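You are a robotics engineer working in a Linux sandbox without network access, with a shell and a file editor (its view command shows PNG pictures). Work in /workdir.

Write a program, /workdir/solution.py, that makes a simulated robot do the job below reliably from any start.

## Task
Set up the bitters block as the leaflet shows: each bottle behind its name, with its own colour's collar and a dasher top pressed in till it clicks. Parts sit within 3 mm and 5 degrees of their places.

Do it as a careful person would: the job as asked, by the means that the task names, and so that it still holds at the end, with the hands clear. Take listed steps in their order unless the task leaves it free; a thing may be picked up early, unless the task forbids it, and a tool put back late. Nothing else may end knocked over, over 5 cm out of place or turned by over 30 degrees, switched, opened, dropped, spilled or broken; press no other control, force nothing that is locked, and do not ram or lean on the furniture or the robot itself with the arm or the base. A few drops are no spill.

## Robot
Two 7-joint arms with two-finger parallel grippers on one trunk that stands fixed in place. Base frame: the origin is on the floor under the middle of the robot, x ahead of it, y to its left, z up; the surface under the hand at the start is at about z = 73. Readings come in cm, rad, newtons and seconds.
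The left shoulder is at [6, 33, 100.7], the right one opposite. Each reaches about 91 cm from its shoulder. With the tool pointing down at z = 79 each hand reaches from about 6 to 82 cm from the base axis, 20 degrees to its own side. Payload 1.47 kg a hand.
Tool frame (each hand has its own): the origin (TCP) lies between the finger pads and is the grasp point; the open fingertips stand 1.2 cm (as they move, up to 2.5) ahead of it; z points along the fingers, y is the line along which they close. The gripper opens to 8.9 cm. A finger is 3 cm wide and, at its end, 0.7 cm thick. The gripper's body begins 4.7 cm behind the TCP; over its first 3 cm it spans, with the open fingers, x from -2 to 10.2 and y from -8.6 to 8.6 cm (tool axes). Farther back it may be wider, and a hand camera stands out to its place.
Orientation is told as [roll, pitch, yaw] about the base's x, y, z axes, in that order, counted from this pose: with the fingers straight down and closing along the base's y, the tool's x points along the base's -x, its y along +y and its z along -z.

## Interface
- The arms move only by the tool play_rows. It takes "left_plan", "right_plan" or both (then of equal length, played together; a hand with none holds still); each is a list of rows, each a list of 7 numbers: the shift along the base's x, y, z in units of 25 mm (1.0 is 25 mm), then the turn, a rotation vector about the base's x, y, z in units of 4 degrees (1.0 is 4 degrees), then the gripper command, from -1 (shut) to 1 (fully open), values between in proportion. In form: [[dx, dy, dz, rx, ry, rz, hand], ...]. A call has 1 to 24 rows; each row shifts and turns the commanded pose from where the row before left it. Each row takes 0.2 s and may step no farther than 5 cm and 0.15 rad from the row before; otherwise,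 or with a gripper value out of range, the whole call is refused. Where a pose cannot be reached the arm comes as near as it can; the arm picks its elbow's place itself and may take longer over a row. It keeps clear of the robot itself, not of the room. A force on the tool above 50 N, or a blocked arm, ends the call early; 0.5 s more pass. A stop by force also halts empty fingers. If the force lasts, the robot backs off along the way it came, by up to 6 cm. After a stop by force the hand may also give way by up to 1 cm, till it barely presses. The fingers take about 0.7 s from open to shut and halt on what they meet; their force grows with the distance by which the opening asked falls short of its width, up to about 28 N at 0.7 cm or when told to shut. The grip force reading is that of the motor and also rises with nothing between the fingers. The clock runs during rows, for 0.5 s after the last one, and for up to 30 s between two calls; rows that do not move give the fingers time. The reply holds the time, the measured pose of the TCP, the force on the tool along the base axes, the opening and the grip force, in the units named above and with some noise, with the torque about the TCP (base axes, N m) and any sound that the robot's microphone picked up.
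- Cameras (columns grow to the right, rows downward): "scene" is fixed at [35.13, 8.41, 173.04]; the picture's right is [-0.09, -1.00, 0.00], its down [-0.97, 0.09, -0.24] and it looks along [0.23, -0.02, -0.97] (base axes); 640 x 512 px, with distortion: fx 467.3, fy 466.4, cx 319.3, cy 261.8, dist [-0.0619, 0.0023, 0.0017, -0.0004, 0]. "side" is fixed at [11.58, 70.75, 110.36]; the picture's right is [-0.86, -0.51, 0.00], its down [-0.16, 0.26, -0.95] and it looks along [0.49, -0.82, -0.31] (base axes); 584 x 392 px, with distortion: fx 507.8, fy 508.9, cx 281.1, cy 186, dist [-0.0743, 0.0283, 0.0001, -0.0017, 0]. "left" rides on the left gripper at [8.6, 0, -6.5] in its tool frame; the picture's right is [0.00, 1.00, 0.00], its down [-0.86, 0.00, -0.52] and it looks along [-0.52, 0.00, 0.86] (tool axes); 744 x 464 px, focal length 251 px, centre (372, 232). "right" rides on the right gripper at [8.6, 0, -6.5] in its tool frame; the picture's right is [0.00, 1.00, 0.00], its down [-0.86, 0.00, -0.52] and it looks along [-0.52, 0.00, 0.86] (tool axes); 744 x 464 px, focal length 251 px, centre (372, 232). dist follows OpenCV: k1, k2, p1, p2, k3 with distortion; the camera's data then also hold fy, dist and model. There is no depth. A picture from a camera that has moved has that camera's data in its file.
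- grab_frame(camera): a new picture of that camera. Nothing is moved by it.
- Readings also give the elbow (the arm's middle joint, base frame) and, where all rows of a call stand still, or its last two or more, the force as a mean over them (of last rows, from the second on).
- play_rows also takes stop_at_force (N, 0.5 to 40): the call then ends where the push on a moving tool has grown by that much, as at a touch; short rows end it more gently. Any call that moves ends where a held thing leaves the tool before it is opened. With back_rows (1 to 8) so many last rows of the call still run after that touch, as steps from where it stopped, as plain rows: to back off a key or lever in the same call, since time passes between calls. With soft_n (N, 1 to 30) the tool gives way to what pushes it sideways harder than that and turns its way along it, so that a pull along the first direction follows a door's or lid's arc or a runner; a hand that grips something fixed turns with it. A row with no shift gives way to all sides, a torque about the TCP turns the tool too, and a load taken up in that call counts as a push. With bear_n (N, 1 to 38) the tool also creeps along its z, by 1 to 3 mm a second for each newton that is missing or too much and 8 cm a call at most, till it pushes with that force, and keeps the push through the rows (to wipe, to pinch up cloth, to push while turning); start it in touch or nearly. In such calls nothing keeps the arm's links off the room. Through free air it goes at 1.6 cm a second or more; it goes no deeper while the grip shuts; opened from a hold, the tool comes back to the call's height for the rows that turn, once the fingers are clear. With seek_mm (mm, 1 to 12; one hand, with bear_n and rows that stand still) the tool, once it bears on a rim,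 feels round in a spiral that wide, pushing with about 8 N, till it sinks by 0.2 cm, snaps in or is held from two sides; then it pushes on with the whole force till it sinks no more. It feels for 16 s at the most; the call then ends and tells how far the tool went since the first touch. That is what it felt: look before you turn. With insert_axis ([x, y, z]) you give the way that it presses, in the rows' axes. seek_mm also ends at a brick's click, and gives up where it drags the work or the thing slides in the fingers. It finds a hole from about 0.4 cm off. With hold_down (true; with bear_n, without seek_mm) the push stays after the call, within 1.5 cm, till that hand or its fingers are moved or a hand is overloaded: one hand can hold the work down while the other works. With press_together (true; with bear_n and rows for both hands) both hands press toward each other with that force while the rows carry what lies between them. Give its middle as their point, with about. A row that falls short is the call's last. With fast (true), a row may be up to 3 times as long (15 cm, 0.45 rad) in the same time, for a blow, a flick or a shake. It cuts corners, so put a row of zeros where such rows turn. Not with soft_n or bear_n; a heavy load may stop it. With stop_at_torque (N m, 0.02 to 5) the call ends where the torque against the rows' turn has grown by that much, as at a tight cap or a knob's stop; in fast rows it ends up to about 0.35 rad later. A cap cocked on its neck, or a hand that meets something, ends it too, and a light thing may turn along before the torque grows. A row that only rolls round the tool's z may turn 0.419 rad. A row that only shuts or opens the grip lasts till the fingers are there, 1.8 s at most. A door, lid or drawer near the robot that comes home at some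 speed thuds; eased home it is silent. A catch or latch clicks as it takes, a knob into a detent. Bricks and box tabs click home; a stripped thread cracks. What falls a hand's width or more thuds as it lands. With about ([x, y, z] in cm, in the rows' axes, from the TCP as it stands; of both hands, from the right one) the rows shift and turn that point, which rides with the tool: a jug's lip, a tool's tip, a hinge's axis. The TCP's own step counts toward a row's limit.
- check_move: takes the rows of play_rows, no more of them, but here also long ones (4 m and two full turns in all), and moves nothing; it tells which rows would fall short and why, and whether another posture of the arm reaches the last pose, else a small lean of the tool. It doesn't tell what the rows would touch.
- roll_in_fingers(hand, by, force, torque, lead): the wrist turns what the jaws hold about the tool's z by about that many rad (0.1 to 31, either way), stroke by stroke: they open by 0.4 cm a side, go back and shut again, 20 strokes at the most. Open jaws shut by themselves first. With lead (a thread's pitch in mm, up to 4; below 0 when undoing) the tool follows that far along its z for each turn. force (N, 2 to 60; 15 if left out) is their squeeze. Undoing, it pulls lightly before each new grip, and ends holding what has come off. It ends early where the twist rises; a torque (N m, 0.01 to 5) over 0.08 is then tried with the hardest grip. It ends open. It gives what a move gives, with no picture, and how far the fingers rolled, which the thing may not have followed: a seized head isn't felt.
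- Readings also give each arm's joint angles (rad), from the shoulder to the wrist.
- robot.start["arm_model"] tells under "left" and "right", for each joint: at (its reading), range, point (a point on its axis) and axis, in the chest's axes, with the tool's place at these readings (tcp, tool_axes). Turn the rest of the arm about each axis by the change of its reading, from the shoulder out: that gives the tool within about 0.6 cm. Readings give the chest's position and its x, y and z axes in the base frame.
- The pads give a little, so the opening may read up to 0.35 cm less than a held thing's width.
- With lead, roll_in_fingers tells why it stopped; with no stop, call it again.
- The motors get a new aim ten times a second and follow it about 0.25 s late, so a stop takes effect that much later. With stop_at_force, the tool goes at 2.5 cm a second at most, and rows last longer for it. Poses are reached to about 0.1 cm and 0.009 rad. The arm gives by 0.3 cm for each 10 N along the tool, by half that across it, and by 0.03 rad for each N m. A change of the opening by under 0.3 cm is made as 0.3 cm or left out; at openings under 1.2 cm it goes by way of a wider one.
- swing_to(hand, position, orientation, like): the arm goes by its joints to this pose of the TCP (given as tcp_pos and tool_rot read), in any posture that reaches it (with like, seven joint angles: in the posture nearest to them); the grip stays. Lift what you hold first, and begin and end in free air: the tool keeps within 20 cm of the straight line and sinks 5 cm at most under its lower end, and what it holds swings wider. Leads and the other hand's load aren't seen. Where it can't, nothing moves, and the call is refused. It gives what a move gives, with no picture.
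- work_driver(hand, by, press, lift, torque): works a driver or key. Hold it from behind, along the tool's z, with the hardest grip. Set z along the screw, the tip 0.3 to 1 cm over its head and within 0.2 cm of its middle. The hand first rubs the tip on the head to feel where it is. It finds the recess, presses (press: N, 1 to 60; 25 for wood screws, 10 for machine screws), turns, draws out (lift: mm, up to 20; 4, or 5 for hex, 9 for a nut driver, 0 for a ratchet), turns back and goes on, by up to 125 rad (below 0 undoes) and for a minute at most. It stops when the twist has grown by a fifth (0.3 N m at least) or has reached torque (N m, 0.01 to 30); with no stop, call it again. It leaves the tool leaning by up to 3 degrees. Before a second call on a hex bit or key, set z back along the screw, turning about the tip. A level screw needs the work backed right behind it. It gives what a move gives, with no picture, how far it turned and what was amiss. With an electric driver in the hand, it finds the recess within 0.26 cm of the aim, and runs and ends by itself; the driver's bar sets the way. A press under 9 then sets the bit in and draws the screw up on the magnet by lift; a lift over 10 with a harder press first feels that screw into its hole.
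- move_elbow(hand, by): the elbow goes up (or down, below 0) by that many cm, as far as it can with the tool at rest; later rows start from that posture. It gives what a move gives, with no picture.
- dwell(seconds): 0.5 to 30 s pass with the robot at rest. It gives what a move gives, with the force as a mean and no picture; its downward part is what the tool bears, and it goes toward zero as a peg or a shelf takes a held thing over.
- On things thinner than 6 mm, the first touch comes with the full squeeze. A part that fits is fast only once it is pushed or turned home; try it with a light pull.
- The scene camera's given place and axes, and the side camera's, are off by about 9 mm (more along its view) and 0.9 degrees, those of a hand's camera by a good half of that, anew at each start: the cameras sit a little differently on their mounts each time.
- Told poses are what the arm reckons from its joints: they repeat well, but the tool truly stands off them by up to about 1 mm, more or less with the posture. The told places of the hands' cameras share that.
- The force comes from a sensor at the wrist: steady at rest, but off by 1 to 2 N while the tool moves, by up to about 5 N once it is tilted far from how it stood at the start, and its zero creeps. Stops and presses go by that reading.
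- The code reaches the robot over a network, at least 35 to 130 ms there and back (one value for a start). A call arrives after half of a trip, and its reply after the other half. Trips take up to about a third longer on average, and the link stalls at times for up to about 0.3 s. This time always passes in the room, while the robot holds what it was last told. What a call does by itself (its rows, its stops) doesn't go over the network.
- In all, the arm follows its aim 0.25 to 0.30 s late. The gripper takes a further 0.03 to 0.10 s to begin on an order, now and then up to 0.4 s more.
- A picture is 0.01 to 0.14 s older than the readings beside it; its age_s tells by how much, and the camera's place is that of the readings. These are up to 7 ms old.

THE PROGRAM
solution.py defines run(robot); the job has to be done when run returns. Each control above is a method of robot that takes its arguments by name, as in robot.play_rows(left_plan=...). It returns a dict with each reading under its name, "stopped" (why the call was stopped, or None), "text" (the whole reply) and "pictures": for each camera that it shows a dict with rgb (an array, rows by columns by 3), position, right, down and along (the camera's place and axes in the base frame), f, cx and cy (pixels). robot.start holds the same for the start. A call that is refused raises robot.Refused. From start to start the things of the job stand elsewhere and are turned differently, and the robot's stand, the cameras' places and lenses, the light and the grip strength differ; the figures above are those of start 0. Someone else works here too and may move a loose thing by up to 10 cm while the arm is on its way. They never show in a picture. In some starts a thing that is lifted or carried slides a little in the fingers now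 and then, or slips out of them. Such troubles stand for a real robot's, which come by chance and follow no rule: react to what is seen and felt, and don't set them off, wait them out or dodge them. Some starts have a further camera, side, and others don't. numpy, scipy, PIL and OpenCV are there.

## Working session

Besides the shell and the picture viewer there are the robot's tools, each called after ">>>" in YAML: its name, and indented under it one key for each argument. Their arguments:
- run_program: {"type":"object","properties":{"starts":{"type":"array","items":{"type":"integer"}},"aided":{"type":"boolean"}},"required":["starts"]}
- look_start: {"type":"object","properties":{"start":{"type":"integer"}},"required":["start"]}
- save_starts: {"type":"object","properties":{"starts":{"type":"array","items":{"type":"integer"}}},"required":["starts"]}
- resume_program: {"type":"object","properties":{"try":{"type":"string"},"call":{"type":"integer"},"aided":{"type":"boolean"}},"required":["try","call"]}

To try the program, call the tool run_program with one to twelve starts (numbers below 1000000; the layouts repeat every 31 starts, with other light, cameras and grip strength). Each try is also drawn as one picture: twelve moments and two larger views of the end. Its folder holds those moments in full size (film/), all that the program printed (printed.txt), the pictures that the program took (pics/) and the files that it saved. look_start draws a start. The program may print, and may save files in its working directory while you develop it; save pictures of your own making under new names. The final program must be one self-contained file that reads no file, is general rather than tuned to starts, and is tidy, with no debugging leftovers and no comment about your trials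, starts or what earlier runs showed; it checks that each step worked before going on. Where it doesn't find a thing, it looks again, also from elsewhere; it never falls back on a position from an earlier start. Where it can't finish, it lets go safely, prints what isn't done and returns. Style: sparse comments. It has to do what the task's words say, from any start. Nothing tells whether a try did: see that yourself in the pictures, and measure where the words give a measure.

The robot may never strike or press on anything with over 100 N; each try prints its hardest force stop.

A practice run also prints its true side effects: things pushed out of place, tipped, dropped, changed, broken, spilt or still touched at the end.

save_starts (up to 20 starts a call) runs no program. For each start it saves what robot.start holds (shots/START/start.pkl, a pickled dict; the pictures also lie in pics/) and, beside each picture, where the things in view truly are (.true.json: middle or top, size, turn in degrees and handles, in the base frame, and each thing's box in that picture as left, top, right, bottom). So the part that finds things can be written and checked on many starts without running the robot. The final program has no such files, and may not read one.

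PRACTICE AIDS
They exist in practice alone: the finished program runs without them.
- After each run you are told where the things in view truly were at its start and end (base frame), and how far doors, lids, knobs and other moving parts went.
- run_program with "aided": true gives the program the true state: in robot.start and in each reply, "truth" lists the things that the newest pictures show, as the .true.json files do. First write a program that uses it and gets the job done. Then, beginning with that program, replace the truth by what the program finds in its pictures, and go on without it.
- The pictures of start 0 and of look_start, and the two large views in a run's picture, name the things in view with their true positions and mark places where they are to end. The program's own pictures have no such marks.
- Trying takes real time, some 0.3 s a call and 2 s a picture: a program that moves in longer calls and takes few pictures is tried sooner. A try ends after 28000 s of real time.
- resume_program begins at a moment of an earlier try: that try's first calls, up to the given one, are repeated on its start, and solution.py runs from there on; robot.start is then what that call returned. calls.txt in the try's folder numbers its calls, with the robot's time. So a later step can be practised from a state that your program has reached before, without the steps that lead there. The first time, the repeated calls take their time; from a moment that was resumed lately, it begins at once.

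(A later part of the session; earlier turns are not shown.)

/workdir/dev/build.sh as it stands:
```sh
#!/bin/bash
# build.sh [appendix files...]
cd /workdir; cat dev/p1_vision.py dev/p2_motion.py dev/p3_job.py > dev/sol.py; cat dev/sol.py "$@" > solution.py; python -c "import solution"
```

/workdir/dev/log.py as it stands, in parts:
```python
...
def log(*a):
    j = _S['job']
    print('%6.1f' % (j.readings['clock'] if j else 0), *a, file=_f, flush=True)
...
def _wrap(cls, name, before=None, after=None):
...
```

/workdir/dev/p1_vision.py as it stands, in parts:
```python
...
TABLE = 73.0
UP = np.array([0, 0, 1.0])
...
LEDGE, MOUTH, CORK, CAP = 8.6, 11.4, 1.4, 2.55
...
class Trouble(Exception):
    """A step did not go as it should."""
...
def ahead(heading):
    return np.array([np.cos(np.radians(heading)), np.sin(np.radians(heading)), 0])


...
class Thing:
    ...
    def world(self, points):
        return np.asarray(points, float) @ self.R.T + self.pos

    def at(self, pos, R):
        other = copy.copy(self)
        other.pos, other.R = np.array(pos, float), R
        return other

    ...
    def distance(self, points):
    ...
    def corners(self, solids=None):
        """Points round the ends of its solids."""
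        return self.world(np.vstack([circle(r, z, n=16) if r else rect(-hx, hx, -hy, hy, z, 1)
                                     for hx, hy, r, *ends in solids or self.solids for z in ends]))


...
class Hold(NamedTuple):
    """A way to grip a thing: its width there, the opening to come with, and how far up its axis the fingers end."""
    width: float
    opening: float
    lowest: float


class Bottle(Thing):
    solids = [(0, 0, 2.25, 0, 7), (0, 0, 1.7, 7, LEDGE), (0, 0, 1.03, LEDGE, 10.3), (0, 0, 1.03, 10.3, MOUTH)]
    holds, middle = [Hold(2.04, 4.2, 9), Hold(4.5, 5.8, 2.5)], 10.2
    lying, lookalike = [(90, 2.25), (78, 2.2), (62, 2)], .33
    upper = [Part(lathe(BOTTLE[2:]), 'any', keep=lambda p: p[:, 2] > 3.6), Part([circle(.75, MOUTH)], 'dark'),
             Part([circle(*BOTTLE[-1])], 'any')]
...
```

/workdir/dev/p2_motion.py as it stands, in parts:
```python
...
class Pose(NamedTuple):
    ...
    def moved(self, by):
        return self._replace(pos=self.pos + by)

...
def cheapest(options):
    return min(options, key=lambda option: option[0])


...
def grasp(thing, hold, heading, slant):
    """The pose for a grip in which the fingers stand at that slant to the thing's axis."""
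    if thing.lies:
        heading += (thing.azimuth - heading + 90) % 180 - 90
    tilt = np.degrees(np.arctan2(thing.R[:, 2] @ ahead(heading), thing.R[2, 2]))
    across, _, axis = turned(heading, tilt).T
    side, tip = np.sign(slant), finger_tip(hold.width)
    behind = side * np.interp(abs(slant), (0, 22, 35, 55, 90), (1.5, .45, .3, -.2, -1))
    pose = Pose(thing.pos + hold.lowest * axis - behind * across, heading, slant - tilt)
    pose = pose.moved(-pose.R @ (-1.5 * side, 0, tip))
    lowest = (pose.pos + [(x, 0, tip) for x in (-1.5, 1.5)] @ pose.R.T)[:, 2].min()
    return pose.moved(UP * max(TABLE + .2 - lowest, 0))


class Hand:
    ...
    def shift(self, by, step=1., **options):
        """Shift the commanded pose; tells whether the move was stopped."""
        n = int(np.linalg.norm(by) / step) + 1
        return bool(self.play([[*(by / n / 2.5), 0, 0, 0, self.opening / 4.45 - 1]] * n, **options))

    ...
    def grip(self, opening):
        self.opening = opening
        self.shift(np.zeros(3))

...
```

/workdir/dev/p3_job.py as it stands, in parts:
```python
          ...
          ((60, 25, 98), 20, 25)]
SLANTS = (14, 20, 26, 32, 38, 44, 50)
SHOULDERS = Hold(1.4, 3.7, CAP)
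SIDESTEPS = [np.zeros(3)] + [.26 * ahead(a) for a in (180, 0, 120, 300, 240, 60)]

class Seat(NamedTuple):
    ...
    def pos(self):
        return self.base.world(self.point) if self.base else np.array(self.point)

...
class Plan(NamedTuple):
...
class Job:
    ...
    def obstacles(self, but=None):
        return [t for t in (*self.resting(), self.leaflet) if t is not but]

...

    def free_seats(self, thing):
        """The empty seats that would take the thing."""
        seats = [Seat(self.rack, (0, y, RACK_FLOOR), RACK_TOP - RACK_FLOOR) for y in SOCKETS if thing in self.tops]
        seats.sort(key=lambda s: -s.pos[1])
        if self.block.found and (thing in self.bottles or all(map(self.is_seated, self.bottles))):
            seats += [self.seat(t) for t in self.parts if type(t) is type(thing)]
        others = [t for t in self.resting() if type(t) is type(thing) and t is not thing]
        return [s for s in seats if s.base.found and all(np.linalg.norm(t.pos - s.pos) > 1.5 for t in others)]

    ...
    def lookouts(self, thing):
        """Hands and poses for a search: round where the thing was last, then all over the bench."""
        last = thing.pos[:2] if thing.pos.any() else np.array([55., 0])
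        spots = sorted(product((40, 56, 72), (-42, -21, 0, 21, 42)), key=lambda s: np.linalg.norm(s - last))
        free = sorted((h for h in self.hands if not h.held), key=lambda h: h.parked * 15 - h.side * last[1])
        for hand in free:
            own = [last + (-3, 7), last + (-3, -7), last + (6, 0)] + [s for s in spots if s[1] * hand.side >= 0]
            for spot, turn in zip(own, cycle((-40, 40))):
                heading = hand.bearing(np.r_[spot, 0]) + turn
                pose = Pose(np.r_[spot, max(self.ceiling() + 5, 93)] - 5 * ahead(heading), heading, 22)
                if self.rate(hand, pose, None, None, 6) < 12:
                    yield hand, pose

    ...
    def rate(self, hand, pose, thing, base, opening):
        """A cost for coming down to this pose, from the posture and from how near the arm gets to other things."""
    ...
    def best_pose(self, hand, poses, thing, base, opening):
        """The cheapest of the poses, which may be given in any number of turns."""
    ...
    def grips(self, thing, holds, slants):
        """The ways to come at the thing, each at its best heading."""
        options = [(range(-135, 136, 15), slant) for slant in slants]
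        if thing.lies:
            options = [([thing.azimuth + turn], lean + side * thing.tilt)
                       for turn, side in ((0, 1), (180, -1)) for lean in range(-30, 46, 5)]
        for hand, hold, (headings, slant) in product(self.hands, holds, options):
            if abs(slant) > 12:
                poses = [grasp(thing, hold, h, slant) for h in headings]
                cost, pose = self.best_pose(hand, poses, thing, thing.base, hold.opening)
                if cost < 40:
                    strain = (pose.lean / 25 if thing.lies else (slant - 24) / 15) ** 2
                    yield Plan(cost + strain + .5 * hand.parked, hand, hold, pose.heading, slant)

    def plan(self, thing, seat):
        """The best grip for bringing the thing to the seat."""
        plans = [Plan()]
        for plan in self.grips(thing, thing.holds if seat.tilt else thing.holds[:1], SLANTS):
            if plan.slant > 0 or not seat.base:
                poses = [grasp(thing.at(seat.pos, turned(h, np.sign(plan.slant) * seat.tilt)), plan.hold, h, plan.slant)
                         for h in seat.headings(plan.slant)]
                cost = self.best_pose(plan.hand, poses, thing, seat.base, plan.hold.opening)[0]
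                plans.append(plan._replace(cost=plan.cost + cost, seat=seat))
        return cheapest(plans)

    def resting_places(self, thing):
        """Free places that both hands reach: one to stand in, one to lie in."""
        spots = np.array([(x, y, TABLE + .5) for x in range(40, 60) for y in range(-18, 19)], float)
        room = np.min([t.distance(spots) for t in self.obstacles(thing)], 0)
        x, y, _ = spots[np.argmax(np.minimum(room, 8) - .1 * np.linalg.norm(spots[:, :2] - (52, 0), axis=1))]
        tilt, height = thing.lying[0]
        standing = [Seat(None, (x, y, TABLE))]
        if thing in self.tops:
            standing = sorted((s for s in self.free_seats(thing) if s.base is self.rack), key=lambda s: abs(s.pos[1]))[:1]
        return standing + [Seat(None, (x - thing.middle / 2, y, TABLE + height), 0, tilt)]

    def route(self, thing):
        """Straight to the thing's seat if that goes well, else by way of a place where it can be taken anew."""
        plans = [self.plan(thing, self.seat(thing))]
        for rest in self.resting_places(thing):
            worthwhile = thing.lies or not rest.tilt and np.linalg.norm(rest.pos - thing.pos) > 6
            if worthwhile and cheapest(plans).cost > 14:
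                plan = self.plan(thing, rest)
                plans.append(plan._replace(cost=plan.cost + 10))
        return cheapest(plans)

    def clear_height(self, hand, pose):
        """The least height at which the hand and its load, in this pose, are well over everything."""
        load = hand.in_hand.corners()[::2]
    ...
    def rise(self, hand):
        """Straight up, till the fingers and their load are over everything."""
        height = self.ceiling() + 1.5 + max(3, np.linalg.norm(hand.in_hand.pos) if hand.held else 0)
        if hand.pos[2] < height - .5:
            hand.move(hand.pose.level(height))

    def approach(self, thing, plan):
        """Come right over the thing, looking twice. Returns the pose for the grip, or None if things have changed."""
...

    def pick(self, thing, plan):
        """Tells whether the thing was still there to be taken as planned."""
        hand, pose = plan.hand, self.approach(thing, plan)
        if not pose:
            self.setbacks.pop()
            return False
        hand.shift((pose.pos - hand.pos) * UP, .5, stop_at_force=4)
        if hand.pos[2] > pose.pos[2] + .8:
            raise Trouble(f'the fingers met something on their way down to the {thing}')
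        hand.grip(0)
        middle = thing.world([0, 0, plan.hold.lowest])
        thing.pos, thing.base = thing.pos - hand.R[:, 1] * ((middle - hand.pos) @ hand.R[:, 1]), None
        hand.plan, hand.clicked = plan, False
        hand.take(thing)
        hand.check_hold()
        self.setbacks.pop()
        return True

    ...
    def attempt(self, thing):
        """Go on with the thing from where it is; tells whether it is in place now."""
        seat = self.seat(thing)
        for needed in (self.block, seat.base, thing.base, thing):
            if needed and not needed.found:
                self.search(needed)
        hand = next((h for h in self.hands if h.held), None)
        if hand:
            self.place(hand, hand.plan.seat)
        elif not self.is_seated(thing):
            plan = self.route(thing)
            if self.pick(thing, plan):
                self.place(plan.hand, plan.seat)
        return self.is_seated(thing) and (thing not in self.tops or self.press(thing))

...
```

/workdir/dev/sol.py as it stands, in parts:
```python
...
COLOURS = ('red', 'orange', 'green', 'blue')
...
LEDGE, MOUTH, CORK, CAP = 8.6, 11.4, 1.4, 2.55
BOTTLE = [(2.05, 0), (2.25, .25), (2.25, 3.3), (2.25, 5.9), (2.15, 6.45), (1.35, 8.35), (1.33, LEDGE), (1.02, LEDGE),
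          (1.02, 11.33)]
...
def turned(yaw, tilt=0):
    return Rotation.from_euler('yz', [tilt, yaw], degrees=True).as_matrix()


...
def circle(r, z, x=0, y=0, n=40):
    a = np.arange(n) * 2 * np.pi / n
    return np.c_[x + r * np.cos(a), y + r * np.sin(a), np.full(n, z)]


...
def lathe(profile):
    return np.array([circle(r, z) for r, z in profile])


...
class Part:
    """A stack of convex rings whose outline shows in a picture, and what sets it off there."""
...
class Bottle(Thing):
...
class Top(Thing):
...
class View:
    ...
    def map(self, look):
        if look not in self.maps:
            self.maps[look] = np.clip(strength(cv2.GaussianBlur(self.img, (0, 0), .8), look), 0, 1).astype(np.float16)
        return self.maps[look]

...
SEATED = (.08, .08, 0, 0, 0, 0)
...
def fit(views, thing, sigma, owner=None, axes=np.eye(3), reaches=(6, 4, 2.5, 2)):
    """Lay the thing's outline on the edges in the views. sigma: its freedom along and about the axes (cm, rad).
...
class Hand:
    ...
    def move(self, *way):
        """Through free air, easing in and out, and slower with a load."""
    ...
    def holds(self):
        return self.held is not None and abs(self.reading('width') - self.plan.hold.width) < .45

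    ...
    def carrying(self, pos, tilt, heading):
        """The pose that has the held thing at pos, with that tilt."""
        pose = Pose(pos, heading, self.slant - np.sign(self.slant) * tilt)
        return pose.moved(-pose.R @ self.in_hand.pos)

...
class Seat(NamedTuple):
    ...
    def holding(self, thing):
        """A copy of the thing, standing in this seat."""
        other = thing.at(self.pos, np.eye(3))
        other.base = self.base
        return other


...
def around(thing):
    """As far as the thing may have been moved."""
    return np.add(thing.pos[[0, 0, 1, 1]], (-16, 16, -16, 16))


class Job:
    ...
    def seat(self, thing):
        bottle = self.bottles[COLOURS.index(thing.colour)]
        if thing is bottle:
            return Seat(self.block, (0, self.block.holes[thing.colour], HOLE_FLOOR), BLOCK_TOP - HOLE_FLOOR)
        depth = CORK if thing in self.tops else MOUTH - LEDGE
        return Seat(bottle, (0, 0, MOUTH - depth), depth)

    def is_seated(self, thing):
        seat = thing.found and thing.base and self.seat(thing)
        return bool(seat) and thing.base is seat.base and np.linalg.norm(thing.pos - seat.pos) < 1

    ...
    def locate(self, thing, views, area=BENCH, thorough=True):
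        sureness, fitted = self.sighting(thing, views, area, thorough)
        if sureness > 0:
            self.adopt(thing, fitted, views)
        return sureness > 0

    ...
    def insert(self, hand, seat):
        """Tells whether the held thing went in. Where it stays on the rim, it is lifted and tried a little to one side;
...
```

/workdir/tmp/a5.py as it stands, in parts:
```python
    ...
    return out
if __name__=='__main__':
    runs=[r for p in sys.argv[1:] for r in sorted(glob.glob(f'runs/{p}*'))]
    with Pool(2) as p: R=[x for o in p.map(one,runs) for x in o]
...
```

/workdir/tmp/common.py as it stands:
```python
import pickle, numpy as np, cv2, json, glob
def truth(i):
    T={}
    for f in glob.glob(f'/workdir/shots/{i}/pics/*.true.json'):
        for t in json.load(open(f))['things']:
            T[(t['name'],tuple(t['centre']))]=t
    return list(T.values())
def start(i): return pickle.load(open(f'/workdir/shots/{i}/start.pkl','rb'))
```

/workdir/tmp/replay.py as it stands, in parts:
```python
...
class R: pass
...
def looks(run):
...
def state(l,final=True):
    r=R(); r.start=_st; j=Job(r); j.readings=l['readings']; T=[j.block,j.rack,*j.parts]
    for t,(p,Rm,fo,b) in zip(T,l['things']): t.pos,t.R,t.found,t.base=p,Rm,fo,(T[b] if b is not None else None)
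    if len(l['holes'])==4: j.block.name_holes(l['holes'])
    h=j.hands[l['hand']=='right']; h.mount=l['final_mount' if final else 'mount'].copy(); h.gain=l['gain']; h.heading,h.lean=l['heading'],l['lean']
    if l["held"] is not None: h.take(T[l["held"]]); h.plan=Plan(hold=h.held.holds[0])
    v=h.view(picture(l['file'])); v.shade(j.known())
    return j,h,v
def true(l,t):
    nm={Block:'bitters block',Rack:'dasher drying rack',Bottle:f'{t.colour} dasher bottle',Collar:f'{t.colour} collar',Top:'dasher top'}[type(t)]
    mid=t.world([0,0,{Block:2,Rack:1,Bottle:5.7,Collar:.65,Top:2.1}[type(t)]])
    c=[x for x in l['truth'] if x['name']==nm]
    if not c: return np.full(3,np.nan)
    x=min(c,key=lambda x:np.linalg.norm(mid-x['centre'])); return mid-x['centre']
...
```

View /workdir/tmp/m0.png

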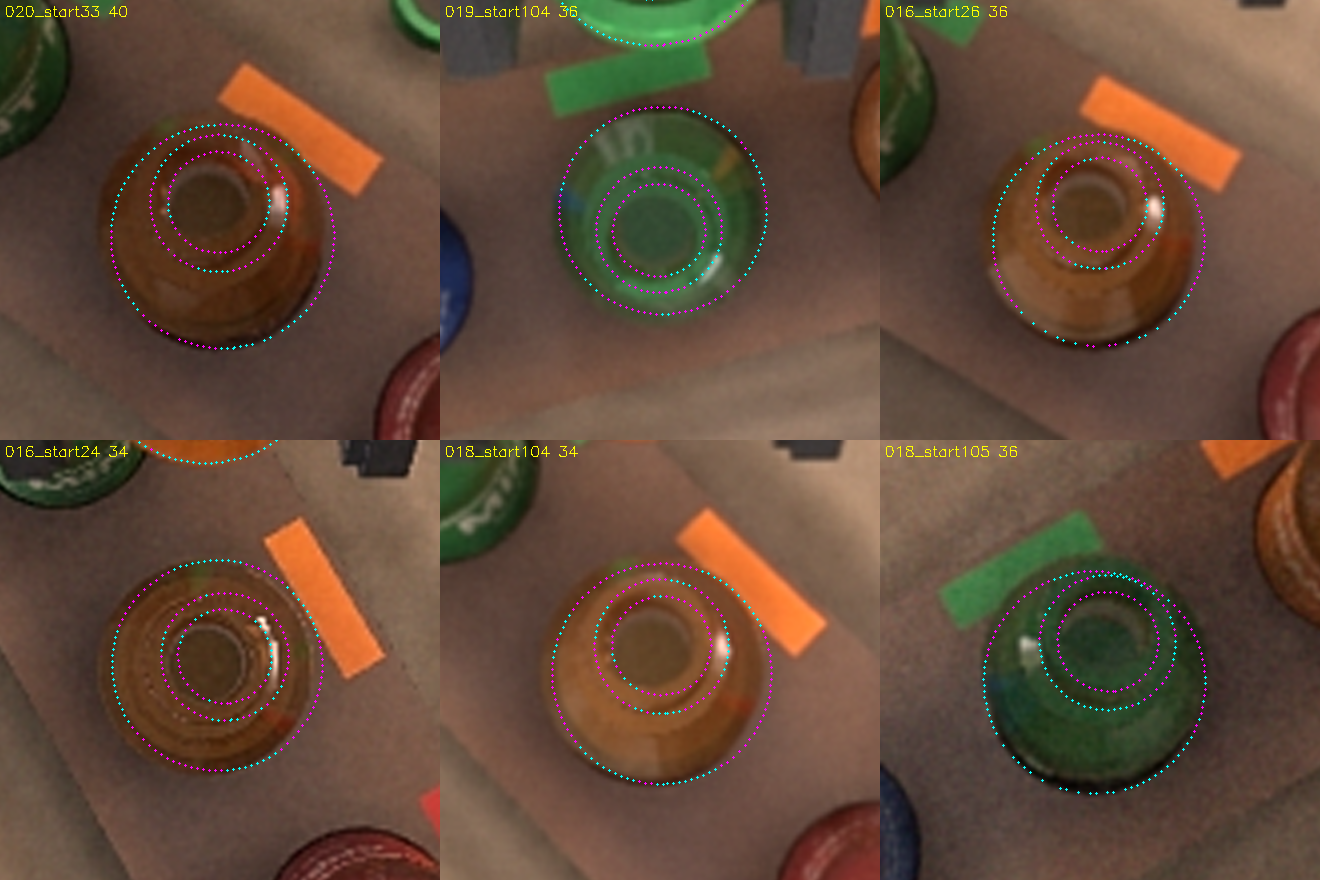

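```bash
cd /workdir && cat > tmp/a8.py <<'E'
import sys,os,re; sys.path.insert(0,'/workdir/tmp')
from replay import *
from multiprocessing import Pool
keep=lambda p: p[:,2]>3.6
def variants(c):
    sil=Part(lathe(BOTTLE[2:]),'any',keep=keep); col=Part(lathe(BOTTLE[2:]),c,keep=keep)
    body=Part(lathe(BOTTLE[2:]),'any',keep=lambda p:(p[:,2]>3.6)&(p[:,2]<8))
    return {'cur':Bottle.upper,'sil':[sil],'col':[col],'sil+col':[sil,col],'col+mouth':[col,Bottle.upper[1]],'cur+col':Bottle.upper+[col],
     'low8.6':[sil,Part([circle(.75,8.6)],'dark')],'low9.5':[sil,Part([circle(.75,9.5)],'dark')],'r.68':[sil,Part([circle(.68,MOUTH)],'dark')],'r.6':[sil,Part([circle(.6,MOUTH)],'dark')]}
def one(run):
    out=[]
    for l in looks(os.path.basename(run)):
        if l['held'] is None or l['held']<6: continue
        j,h,v=state(l); held=h.held; b=j.bottles[COLOURS.index(held.colour)]
        if not j.is_seated(b) or np.linalg.norm((held.pos-b.pos)[:2])>8 or held.lies: continue
        if not j.locate(j.block,[v],around(j.block)): continue
        g=j.seat(b).holding(b); eb=true(l,j.block); H=turned(h.heading)
        r={'none':(true(l,g)[:2],0)}
        for k,parts in variants(b.colour).items():
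            g2=copy.copy(g); g2.upper=parts
            f,q=fit([v],g2,SEATED,b); r[k]=(true(l,f)[:2],q)
        if np.isnan(r['none'][0]).any() or np.isnan(eb).any(): continue
        out.append((type(held).__name__,b.colour,r,eb[:2],true(l,held)[:2],run,l['k'],h.heading,h.name))
    return out
if __name__=='__main__':
    runs=[r for p in sys.argv[1:] for r in sorted(glob.glob(f'runs/{p}*'))]
    with Pool(2) as p: R=[x for o in p.map(one,runs) for x in o]
    pickle.dump(R,open('tmp/a8.pkl','wb'))
    for kind in ('Collar','Top'):
        S=[r for r in R if r[0]==kind]; print(kind,len(S))
        for k in S[0][2]:
            a=np.array([np.linalg.norm(r[2][k][0]) for r in S]); b=np.array([np.linalg.norm(r[2][k][0]-r[3]) for r in S]); q=np.array([r[2][k][1] for r in S])
            print(f'  {k:10s} abs',np.percentile(a,[50,90,98,100]),'rel',np.percentile(b,[50,90,98,100]),'q',np.percentile(q,[0,2,10,50]))
E
time python tmp/a8.py 014 015 016 017 020
```

```text
Collar 219
  none       abs [0.11 0.2  0.29 0.48] rel [0.09 0.15 0.2  0.62] q [0. 0. 0. 0.]
  cur        abs [0.1  0.17 0.26 0.37] rel [0.07 0.12 0.18 0.44] q [0.24 0.41 0.5  0.61]
  sil        abs [0.1  0.18 0.24 0.28] rel [0.07 0.12 0.18 0.35] q [0.43 0.49 0.67 0.85]
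  col        abs [0.1  0.2  0.27 0.39] rel [0.08 0.14 0.23 0.44] q [0.24 0.39 0.5  0.64]
  sil+col    abs [0.09 0.18 0.25 0.29] rel [0.07 0.13 0.2  0.32] q [0.4  0.5  0.6  0.73]
  col+mouth  abs [0.1  0.18 0.22 0.51] rel [0.07 0.12 0.18 0.64] q [0.15 0.36 0.42 0.54]
  cur+col    abs [0.1  0.16 0.22 0.28] rel [0.07 0.11 0.15 0.33] q [0.33 0.44 0.52 0.62]
  low8.6     abs [0.1  0.18 0.25 0.32] rel [0.07 0.12 0.18 0.35] q [0.32 0.42 0.47 0.6 ]
  low9.5     abs [0.11 0.2  0.29 0.36] rel [0.07 0.14 0.22 0.36] q [0.34 0.41 0.47 0.6 ]
  r.68       abs [0.1  0.17 0.23 0.29] rel [0.07 0.11 0.16 0.34] q [0.3  0.46 0.54 0.68]
  r.6        abs [0.1  0.18 0.25 0.29] rel [0.07 0.12 0.17 0.34] q [0.39 0.42 0.52 0.64]
Top 221
  none       abs [0.11 0.2  0.29 0.31] rel [0.09 0.14 0.2  0.29] q [0. 0. 0. 0.]
  cur        abs [0.11 0.19 0.23 0.29] rel [0.07 0.15 0.23 0.3 ] q [0.3  0.35 0.44 0.56]
  sil        abs [0.12 0.21 0.28 0.41] rel [0.09 0.17 0.25 0.28] q [0.11 0.29 0.55 0.73]
  col        abs [0.13 0.23 0.3  0.36] rel [0.09 0.19 0.27 0.29] q [0.05 0.17 0.31 0.58]
  sil+col    abs [0.13 0.25 0.32 0.38] rel [0.09 0.21 0.29 0.34] q [0.27 0.31 0.47 0.65]
  col+mouth  abs [0.13 0.26 0.35 0.43] rel [0.09 0.21 0.32 0.43] q [0.13 0.17 0.24 0.46]
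  cur+col    abs [0.11 0.22 0.26 0.29] rel [0.08 0.17 0.24 0.32] q [0.3  0.37 0.43 0.55]
  low8.6     abs [0.14 0.22 0.27 0.33] rel [0.11 0.19 0.26 0.47] q [0.13 0.27 0.41 0.57]
  low9.5     abs [0.15 0.25 0.32 0.43] rel [0.11 0.23 0.3  0.5 ] q [0.07 0.22 0.37 0.51]
  r.68       abs [0.12 0.23 0.34 0.47] rel [0.08 0.19 0.31 0.51] q [0.11 0.21 0.33 0.52]
  r.6        abs [0.13 0.22 0.34 0.51] rel [0.09 0.19 0.28 0.52] q [0.07 0.18 0.39 0.52]
real	0m45.726s
user	1m25.815s
sys	0m0.687s
```

```bash
cd /workdir && python - <<'E'
p='dev/p2_motion.py'; s=open(p).read()
s=s.replace('''    """The pose for a grip in which the fingers stand at that slant to the thing's axis."""
    if thing.lies:''','''    """The pose for a grip in which the fingers stand at that slant to the thing's axis."""
    if hold is ANYHOW:
        thing = thing.at(np.r_[thing.world([0, 0, thing.middle])[:2], TABLE], np.eye(3))
    if thing.lies:''')
open(p,'w').write(s)
p='dev/p1_vision.py'; s=open(p).read()
s=s.replace('''    lowest: float


class Bottle''','''    lowest: float


SHOULDERS = Hold(1.4, 3.7, CAP)
ANYHOW = Hold(3.5, 5.8, .25)


class Bottle''')
open(p,'w').write(s)
p='dev/p3_job.py'; s=open(p).read()
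s=s.replace("SHOULDERS = Hold(1.4, 3.7, CAP)\n","")
s=s.replace("""        if thing.lies:
            options = [([thing.azimuth""","""        if thing.lies and ANYHOW not in holds:
            options = [([thing.azimuth""")
s=s.replace('''    def pick(self, thing, plan):
        """Tells whether the thing was still there to be taken as planned."""
        hand, pose = plan.hand, self.approach(thing, plan)
        if not pose:
            self.setbacks.pop()
            return False
        hand.shift((pose.pos - hand.pos) * UP, .5, stop_at_force=4)
        if hand.pos[2] > pose.pos[2] + .8:
            raise Trouble(f'the fingers met something on their way down to the {thing}')
        hand.grip(0)
        middle''','''    def shut_on(self, thing, plan):
        """Tells whether the thing was still there to be gripped as planned."""
        hand, pose = plan.hand, self.approach(thing, plan)
        if not pose:
            self.setbacks.pop()
            return False
        hand.shift((pose.pos - hand.pos) * UP, .5, stop_at_force=4)
        if hand.pos[2] > pose.pos[2] + .8:
            raise Trouble(f'the fingers met something on their way down to the {thing}')
        hand.grip(0)
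        return True

    def draw_out(self, thing):
        """Grip a small thing whichever way it lies, and draw it over the bench to where there is more room."""
        plan = cheapest([Plan(), *self.grips(thing, [ANYHOW], (-26, -14, 14, 26))])
        if self.shut_on(thing, plan):
            hand, middle = plan.hand, thing.world([0, 0, thing.middle])

            def cost(way):
                room = min(t.distance(middle + way) for t in self.obstacles(thing))
                return self.rate(hand, hand.pose.moved(way), thing, None, ANYHOW.width) - 3 * room
            start = hand.pos
            hand.shift(min((5 * ahead(a) for a in range(0, 360, 15)), key=cost) + .1 * UP, .5, stop_at_force=8)
            thing.pos, thing.found = thing.pos + hand.pos - start, False
            hand.grip(ANYHOW.opening)
            self.rise(hand)

    def pick(self, thing, plan):
        """Tells whether the thing is in the hand."""
        hand = plan.hand
        if not self.shut_on(thing, plan):
            return False
        middle''')
s=s.replace('''            plan = self.route(thing)
            if self.pick(thing, plan):''','''            plan = self.route(thing)
            if plan.cost > 28 and not thing.base and thing not in self.bottles:
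                self.draw_out(thing)
            elif self.pick(thing, plan):''')
open(p,'w').write(s)
E
bash dev/build.sh; cat > tmp/a9.py <<'E'
import sys,os; sys.path.insert(0,'/workdir/tmp')
from replay import *
rng=np.random.default_rng(0)
for run in ('020_start35','020_start33','020_start38'):
    l=looks(run)[-1]; j,h,v=state(l); t=j.tops[3]; t.base=None; t.found=True
    for hh in j.hands: hh.held=None
    for n in range(14):
        wall=(j.rack,j.block)[n%3==2]; hx,hy=wall.solids[0][:2]
        side=rng.choice((-1,1)) if wall is j.rack else -1
        az=rng.uniform(0,360) if n%2 else np.degrees(np.arctan2(wall.R[1,1],wall.R[0,1]))+rng.choice((0,180))+rng.uniform(-15,15)
        t.R=turned(az,67); t.pos=wall.world([side*8,rng.uniform(-hy,hy)*.8,.51])
        out=wall.R[:,0]*side; t.pos=t.pos-out*(((t.corners()-wall.pos)@out).min()-hx-.02)
        if min(o.distance(t.corners()).min() for o in j.obstacles(t))<-.1: continue
        r=j.route(t); p=cheapest([Plan(), *j.grips(t, [ANYHOW], (-26, -14, 14, 26))])
        print(run,wall,side,'rel az %4.0f'%np.degrees(np.arccos(ahead(az)@out)),t.pos,'route %.1f'%r.cost,r.hold and r.hold.width,'| draw %.1f'%p.cost,p.hand and p.hand.name,round(p.heading),p.slant)
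E
python tmp/a9.py
```

```text
020_start35 rack 1 rel az   97 [ 51.21 -12.82  73.51] route 20.9 0.7 | draw 0.7 left -45 14
020_start35 rack -1 rel az  139 [49.1   2.92 73.51] route inf None | draw 6.1 left -30 -14
020_start35 block -1 rel az   87 [65.98 14.46 73.51] route inf None | draw inf None 0 0
020_start35 rack 1 rel az    2 [55.21 -1.67 73.51] route 2.1 2.48 | draw 4.8 right -30 14
020_start35 rack 1 rel az   79 [ 50.68 -12.68  73.51] route 14.0 0.7 | draw 0.7 left -45 14
020_start35 block -1 rel az   78 [67.24  0.78 73.51] route inf None | draw inf None 0 0
020_start35 rack -1 rel az   89 [46.81 -6.32 73.51] route inf None | draw inf None 0 0
020_start35 rack 1 rel az  178 [ 53.37 -14.08  73.51] route 26.5 2.48 | draw 1.1 left -30 14
020_start35 block -1 rel az   85 [66.18 12.43 73.51] route inf None | draw inf None 0 0
020_start35 rack -1 rel az   67 [47.88 -5.42 73.51] route 17.8 0.7 | draw inf None 0 0
020_start35 rack -1 rel az  104 [48.85 -0.79 73.51] route inf None | draw inf None 0 0
020_start35 block -1 rel az   50 [66.69 13.49 73.51] route 11.7 0.7 | draw inf None 0 0
020_start35 rack 1 rel az   79 [55.23 -3.27 73.51] route 31.8 0.7 | draw inf None 0 0
020_start35 rack 1 rel az  138 [55.61 -7.44 73.51] route inf None | draw 6.6 right -30 14
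020_start33 rack 1 rel az   77 [ 52.12 -10.68  73.51] route 24.3 0.7 | draw inf None 0 0
020_start33 rack 1 rel az  161 [ 55.08 -10.89  73.51] route inf None | draw 4.2 left 0 14
020_start33 block -1 rel az   85 [60.96 -3.41 73.51] route inf None | draw inf None 0 0
020_start33 rack 1 rel az   46 [ 51.94 -12.7   73.51] route 12.2 0.7 | draw 9.9 left 0 14
020_start33 rack 1 rel az  102 [52.09 -3.42 73.51] route inf None | draw inf None 0 0
020_start33 block -1 rel az  109 [59.79 -7.09 73.51] route inf None | draw inf None 0 0
020_start33 rack 1 rel az  103 [ 52.98 -10.91  73.51] route inf None | draw inf None 0 0
020_start33 rack 1 rel az  156 [54.15 -3.74 73.51] route inf None | draw 4.9 left 0 14
020_start33 block -1 rel az   98 [ 59.72 -11.75  73.51] route inf None | draw inf None 0 0
020_start33 rack 1 rel az   65 [ 52.27 -14.75  73.51] route 19.6 0.7 | draw inf None 0 0
020_start33 rack -1 rel az   84 [45.54 -6.63 73.51] route inf None | draw inf None 0 0
020_start33 block -1 rel az  103 [61.67 10.24 73.51] route inf None | draw inf None 0 0
020_start33 rack 1 rel az   78 [51.68 -6.58 73.51] route 24.3 0.7 | draw inf None 0 0
020_start33 rack -1 rel az  147 [ 43.56 -10.4   73.51] route inf None | draw 5.9 right 0 -14
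020_start38 rack -1 rel az   90 [ 46.29 -20.55  73.51] route inf None | draw 12.5 right 0 -14
020_start38 rack 1 rel az    1 [ 51.97 -12.67  73.51] route 4.5 2.48 | draw 2.3 left 0 14
020_start38 block -1 rel az   89 [56.67 -1.67 73.51] route inf None | draw inf None 0 0
020_start38 rack -1 rel az   11 [ 47.33 -15.08  73.51] route 2.0 2.48 | draw 3.0 right 0 -14
020_start38 rack -1 rel az   83 [ 46.52 -16.21  73.51] route inf None | draw 11.7 right 0 -14
020_start38 block -1 rel az  131 [ 61.77 -16.87  73.51] route inf None | draw inf None 0 0
020_start38 rack -1 rel az   77 [ 46.73 -12.31  73.51] route 15.6 0.7 | draw 0.6 right -30 -14
020_start38 rack 1 rel az    6 [ 51.95 -13.97  73.51] route 4.6 2.48 | draw 3.0 left 0 14
020_start38 block -1 rel az   76 [ 63.2  -15.29  73.51] route inf None | draw inf None 0 0
020_start38 rack 1 rel az    9 [ 51.97 -13.57  73.51] route 3.2 2.48 | draw 3.0 left 0 14
020_start38 rack -1 rel az   89 [ 46.26 -23.48  73.51] route inf None | draw 12.4 right 0 -14
020_start38 block -1 rel az   84 [55.07  2.12 73.51] route inf None | draw inf None 0 0
020_start38 rack 1 rel az   91 [ 52.88 -20.38  73.51] route inf None | draw 12.6 left 0 26
020_start38 rack -1 rel az  165 [ 43.7  -15.85  73.51] route 27.9 2.48 | draw 1.5 right 0 -14
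```

```bash
cd /workdir && python - <<'E'
p='dev/p2_motion.py'; s=open(p).read()
s=s.replace('''    behind = side * np.interp(abs(slant), (0, 22, 35, 55, 90), (1.5, .45, .3, -.2, -1))
''','''    behind = side * (2.35 if hold is ANYHOW else np.interp(abs(slant), (0, 22, 35, 55, 90), (1.5, .45, .3, -.2, -1)))
''')
open(p,'w').write(s)
p='dev/p3_job.py'; s=open(p).read()
old=s[s.index("        options = [(range(-135, 136, 15), slant) for slant in slants]"):s.index("    def plan(self, thing, seat):")]
new='''        options = [(range(-180, 180, 15), slant) for slant in slants]
        if thing.lies and ANYHOW not in holds:
            options = [([thing.azimuth + turn], lean + side * thing.tilt) for turn, side in ((0, 1), (180, -1))
                       for lean in range(-30, 46, 5) if abs(lean + side * thing.tilt) > 12]
        for hand, hold, (headings, slant) in product(self.hands, holds, options):
            poses = [grasp(thing, hold, h, slant) for h in headings]
            cost, pose = self.best_pose(hand, poses, thing, thing.base, hold.opening)
            if cost < 40:
                strain = (pose.lean / 25 if thing.lies else (slant - 24) / 15) ** 2
                yield Plan(cost + strain + .5 * hand.parked, hand, hold, pose.heading, slant)

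'''
s=s.replace(old,new).replace("(-26, -14, 14, 26)","(-9, -3, 3, 9)")
open(p,'w').write(s)
E
bash dev/build.sh; sed -i 's/(-26, -14, 14, 26)/(-9, -3, 3, 9)/' tmp/a9.py; python tmp/a9.py | awk '{print}' | cut -c11-
```

```text
5 rack 1 rel az   97 [ 51.21 -12.82  73.51] route 20.9 0.7 | draw 0.3 right -45 -3
5 rack -1 rel az  139 [49.1   2.92 73.51] route inf None | draw 0.6 left -30 3
5 block -1 rel az   87 [65.98 14.46 73.51] route inf None | draw 11.4 left -180 -9
5 rack 1 rel az    2 [55.21 -1.67 73.51] route 2.1 2.48 | draw 0.2 left -30 -3
5 rack 1 rel az   79 [ 50.68 -12.68  73.51] route 14.0 0.7 | draw 0.3 right -45 -3
5 block -1 rel az   78 [67.24  0.78 73.51] route inf None | draw 8.9 left -180 -9
5 rack -1 rel az   89 [46.81 -6.32 73.51] route inf None | draw 4.6 right -30 9
5 rack 1 rel az  178 [ 53.37 -14.08  73.51] route 26.5 2.48 | draw 0.2 right -30 -3
5 block -1 rel az   85 [66.18 12.43 73.51] route inf None | draw 10.9 left -180 -9
5 rack -1 rel az   67 [47.88 -5.42 73.51] route 17.8 0.7 | draw 3.9 left -30 9
5 rack -1 rel az  104 [48.85 -0.79 73.51] route inf None | draw 3.6 right -30 9
5 block -1 rel az   50 [66.69 13.49 73.51] route 11.7 0.7 | draw 7.6 left -180 -9
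5 rack 1 rel az   79 [55.23 -3.27 73.51] route 31.8 0.7 | draw 4.0 right -30 -9
5 rack 1 rel az  138 [55.61 -7.44 73.51] route inf None | draw 0.7 right -30 -9
3 rack 1 rel az   77 [ 52.12 -10.68  73.51] route 24.3 0.7 | draw 10.4 left -165 3
3 rack 1 rel az  161 [ 55.08 -10.89  73.51] route inf None | draw 3.3 left -165 3
3 block -1 rel az   85 [60.96 -3.41 73.51] route inf None | draw 8.9 left -180 -9
3 rack 1 rel az   46 [ 51.94 -12.7   73.51] route 12.2 0.7 | draw 6.7 left -165 3
3 rack 1 rel az  102 [52.09 -3.42 73.51] route inf None | draw 8.1 right 15 -3
3 block -1 rel az  109 [59.79 -7.09 73.51] route inf None | draw 7.6 left -180 -9
3 rack 1 rel az  103 [ 52.98 -10.91  73.51] route inf None | draw 10.1 left -165 3
3 rack 1 rel az  156 [54.15 -3.74 73.51] route inf None | draw 3.5 left -165 3
3 block -1 rel az   98 [ 59.72 -11.75  73.51] route inf None | draw 8.2 left -180 -9
3 rack 1 rel az   65 [ 52.27 -14.75  73.51] route 19.6 0.7 | draw 10.2 left -165 3
3 rack -1 rel az   84 [45.54 -6.63 73.51] route inf None | draw 5.5 left 0 9
3 block -1 rel az  103 [61.67 10.24 73.51] route inf None | draw 9.5 right 180 -9
3 rack 1 rel az   78 [51.68 -6.58 73.51] route 24.3 0.7 | draw 7.5 right 15 -3
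3 rack -1 rel az  147 [ 43.56 -10.4   73.51] route inf None | draw 0.5 left 0 9
8 rack -1 rel az   90 [ 46.29 -20.55  73.51] route inf None | draw 3.0 left 0 9
8 rack 1 rel az    1 [ 51.97 -12.67  73.51] route 4.5 2.48 | draw 5.4 right -15 -3
8 block -1 rel az   89 [56.67 -1.67 73.51] route inf None | draw 6.3 left -150 -9
8 rack -1 rel az   11 [ 47.33 -15.08  73.51] route 2.0 2.48 | draw 0.2 left 0 3
8 rack -1 rel az   83 [ 46.52 -16.21  73.51] route inf None | draw 2.5 left 0 9
8 block -1 rel az  131 [ 61.77 -16.87  73.51] route inf None | draw 8.7 right -150 -9
8 rack -1 rel az   77 [ 46.73 -12.31  73.51] route 15.6 0.7 | draw 0.0 left -30 3
8 rack 1 rel az    6 [ 51.95 -13.97  73.51] route 4.6 2.48 | draw 4.2 right -15 -3
8 block -1 rel az   76 [ 63.2  -15.29  73.51] route inf None | draw inf None 0 0
8 rack 1 rel az    9 [ 51.97 -13.57  73.51] route 3.2 2.48 | draw 4.1 right -15 -3
8 rack -1 rel az   89 [ 46.26 -23.48  73.51] route inf None | draw 4.4 right 0 3
8 block -1 rel az   84 [55.07  2.12 73.51] route inf None | draw 6.1 left -150 -9
8 rack 1 rel az   91 [ 52.88 -20.38  73.51] route inf None | draw 2.6 right 0 -9
8 rack -1 rel az  165 [ 43.7  -15.85  73.51] route 27.9 2.48 | draw 0.2 left 0 3
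```

```bash
cd /workdir && python - <<'E'
p='dev/p3_job.py'; s=open(p).read()
old=s[s.index("    def draw_out(self, thing):"):s.index("    def pick(self, thing, plan):")]
new='''    def draw_out(self, thing, plan):
        """Grip a small thing whichever way it lies, and draw it over the bench to where there is more room."""
        def cost(way):
            return self.rate(hand, hand.pose.moved(way), thing, None, ANYHOW.width) - 3 * min(self.room(thing, way), 6) \\
                + .3 * np.linalg.norm((thing.pos + way)[:2] - MIDDLE)
        if self.shut_on(thing, plan):
            hand, start = plan.hand, plan.hand.pos
            hand.shift(min((5 * ahead(a) for a in range(0, 360, 15)), key=cost) + .1 * UP, .5, stop_at_force=8)
            thing.pos, thing.found = thing.pos + hand.pos - start, False
            hand.grip(ANYHOW.opening)
            self.rise(hand)

'''
s=s.replace(old,new)
s=s.replace('''            if plan.cost > 28 and not thing.base and thing not in self.bottles:
                self.draw_out(thing)
''','''            if plan.hold is ANYHOW:
                self.draw_out(thing, plan)
''')
s=s.replace('''                plans.append(plan._replace(cost=plan.cost + 10))
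        return''','''                plans.append(plan._replace(cost=plan.cost + 10))
        if not thing.base and thing not in self.bottles and cheapest(plans).cost > 14:
            detour = 14 if self.room(thing) < 3.5 else 60
            plans += [p._replace(cost=p.cost + detour) for p in self.grips(thing, [ANYHOW], (-9, -3, 3, 9))]
        return''')
s=s.replace('''    def free_seats(self''','''    def room(self, thing, shift=0):
        return min(t.distance(thing.world([0, 0, thing.middle]) + shift) for t in self.obstacles(thing))

    def free_seats(self''')
s=s.replace("np.linalg.norm(spots[:, :2] - (52, 0), axis=1)","np.linalg.norm(spots[:, :2] - MIDDLE, axis=1)")
s=s.replace("last = thing.pos[:2] if thing.pos.any() else np.array([55., 0])","last = thing.pos[:2] if thing.pos.any() else MIDDLE")
s=s.replace("SLANTS = (14","MIDDLE = np.array([52., 0])\nSLANTS = (14")
open(p,'w').write(s)
E
cat > dev/edge.py <<'E'


# ---- development: let tops fall beside the rack, to exercise the recovery
_rng = np.random.default_rng()
_count = {}
_low = Job.low_way
def _edge_way(s, hand, goal):
    t = hand.held
    if isinstance(t, Top) and _count.get(t, 0) < 2 and hand.plan.hold is Top.holds[0] and hand.plan.seat.base is not s.rack:
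        for _ in range(60):
            pos = s.rack.world([_rng.choice((-1, 1)) * _rng.uniform(2, 3.3), _rng.uniform(-9, 9), _rng.uniform(1.2, 2.6)])
            pose = hand.carrying(pos, _rng.uniform(0, 30), _rng.uniform(-120, 120))
            if s.rate(hand, pose, t, None, 3.7) < 5 and s.room(t.at(pos, np.eye(3)), 0) > .1 and min(o.distance(pos + UP * 2) for o in s.tops if o is not t) > 2 and s.rack.distance(pos) > .5:
                _count[t] = _count.get(t, 0) + 1
                hand.move(*_low(s, hand, pose.moved(UP * 2.5))); hand.move(pose)
                hand.grip(3.7)
                log(f'DROP {t} k 0 from {t.pos}')
                raise Trouble('dropped on purpose')
    return _low(s, hand, goal)
Job.low_way = _edge_way
_wrap(Job, 'draw_out', before=lambda s, t, p: f'DRAW {t} {p.cost:.1f} {p.hand.name} {p.heading:.0f} {p.slant} room {s.room(t):.1f}', after=lambda r, s, t, p: f' drawn room {s.room(t):.1f}')
E
bash dev/build.sh dev/log.py dev/edge.py; rm -f log.txt looks.pkl; cat tmp/sum.sh
```

```text
#!/bin/bash
for d in /workdir/runs/$1_start*; do echo -n "${d##*_start}: "; 
awk '/ lowered /{g=$3+0; if ((g>.45&&(g<1.95||g>2.3))||g<-.45) printf "gap%.1f@%d ", g, $1} /SEARCH/{printf "search-%s-%s ", $3, $4} /DROP/{printf "DROP-%s-%s ", $3,$4} /SHIFT/{printf "SHIFT-%s-%s ", $3,$4} /pressed False/{printf "pressF "} /picked False/{printf "pickF "} /REFUSED/{printf "REFUSED "} /Traceback/{printf "CRASH "} /bear_n.: 38/{printf "p38 "} END{print $1}' $d/log.txt; done
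```

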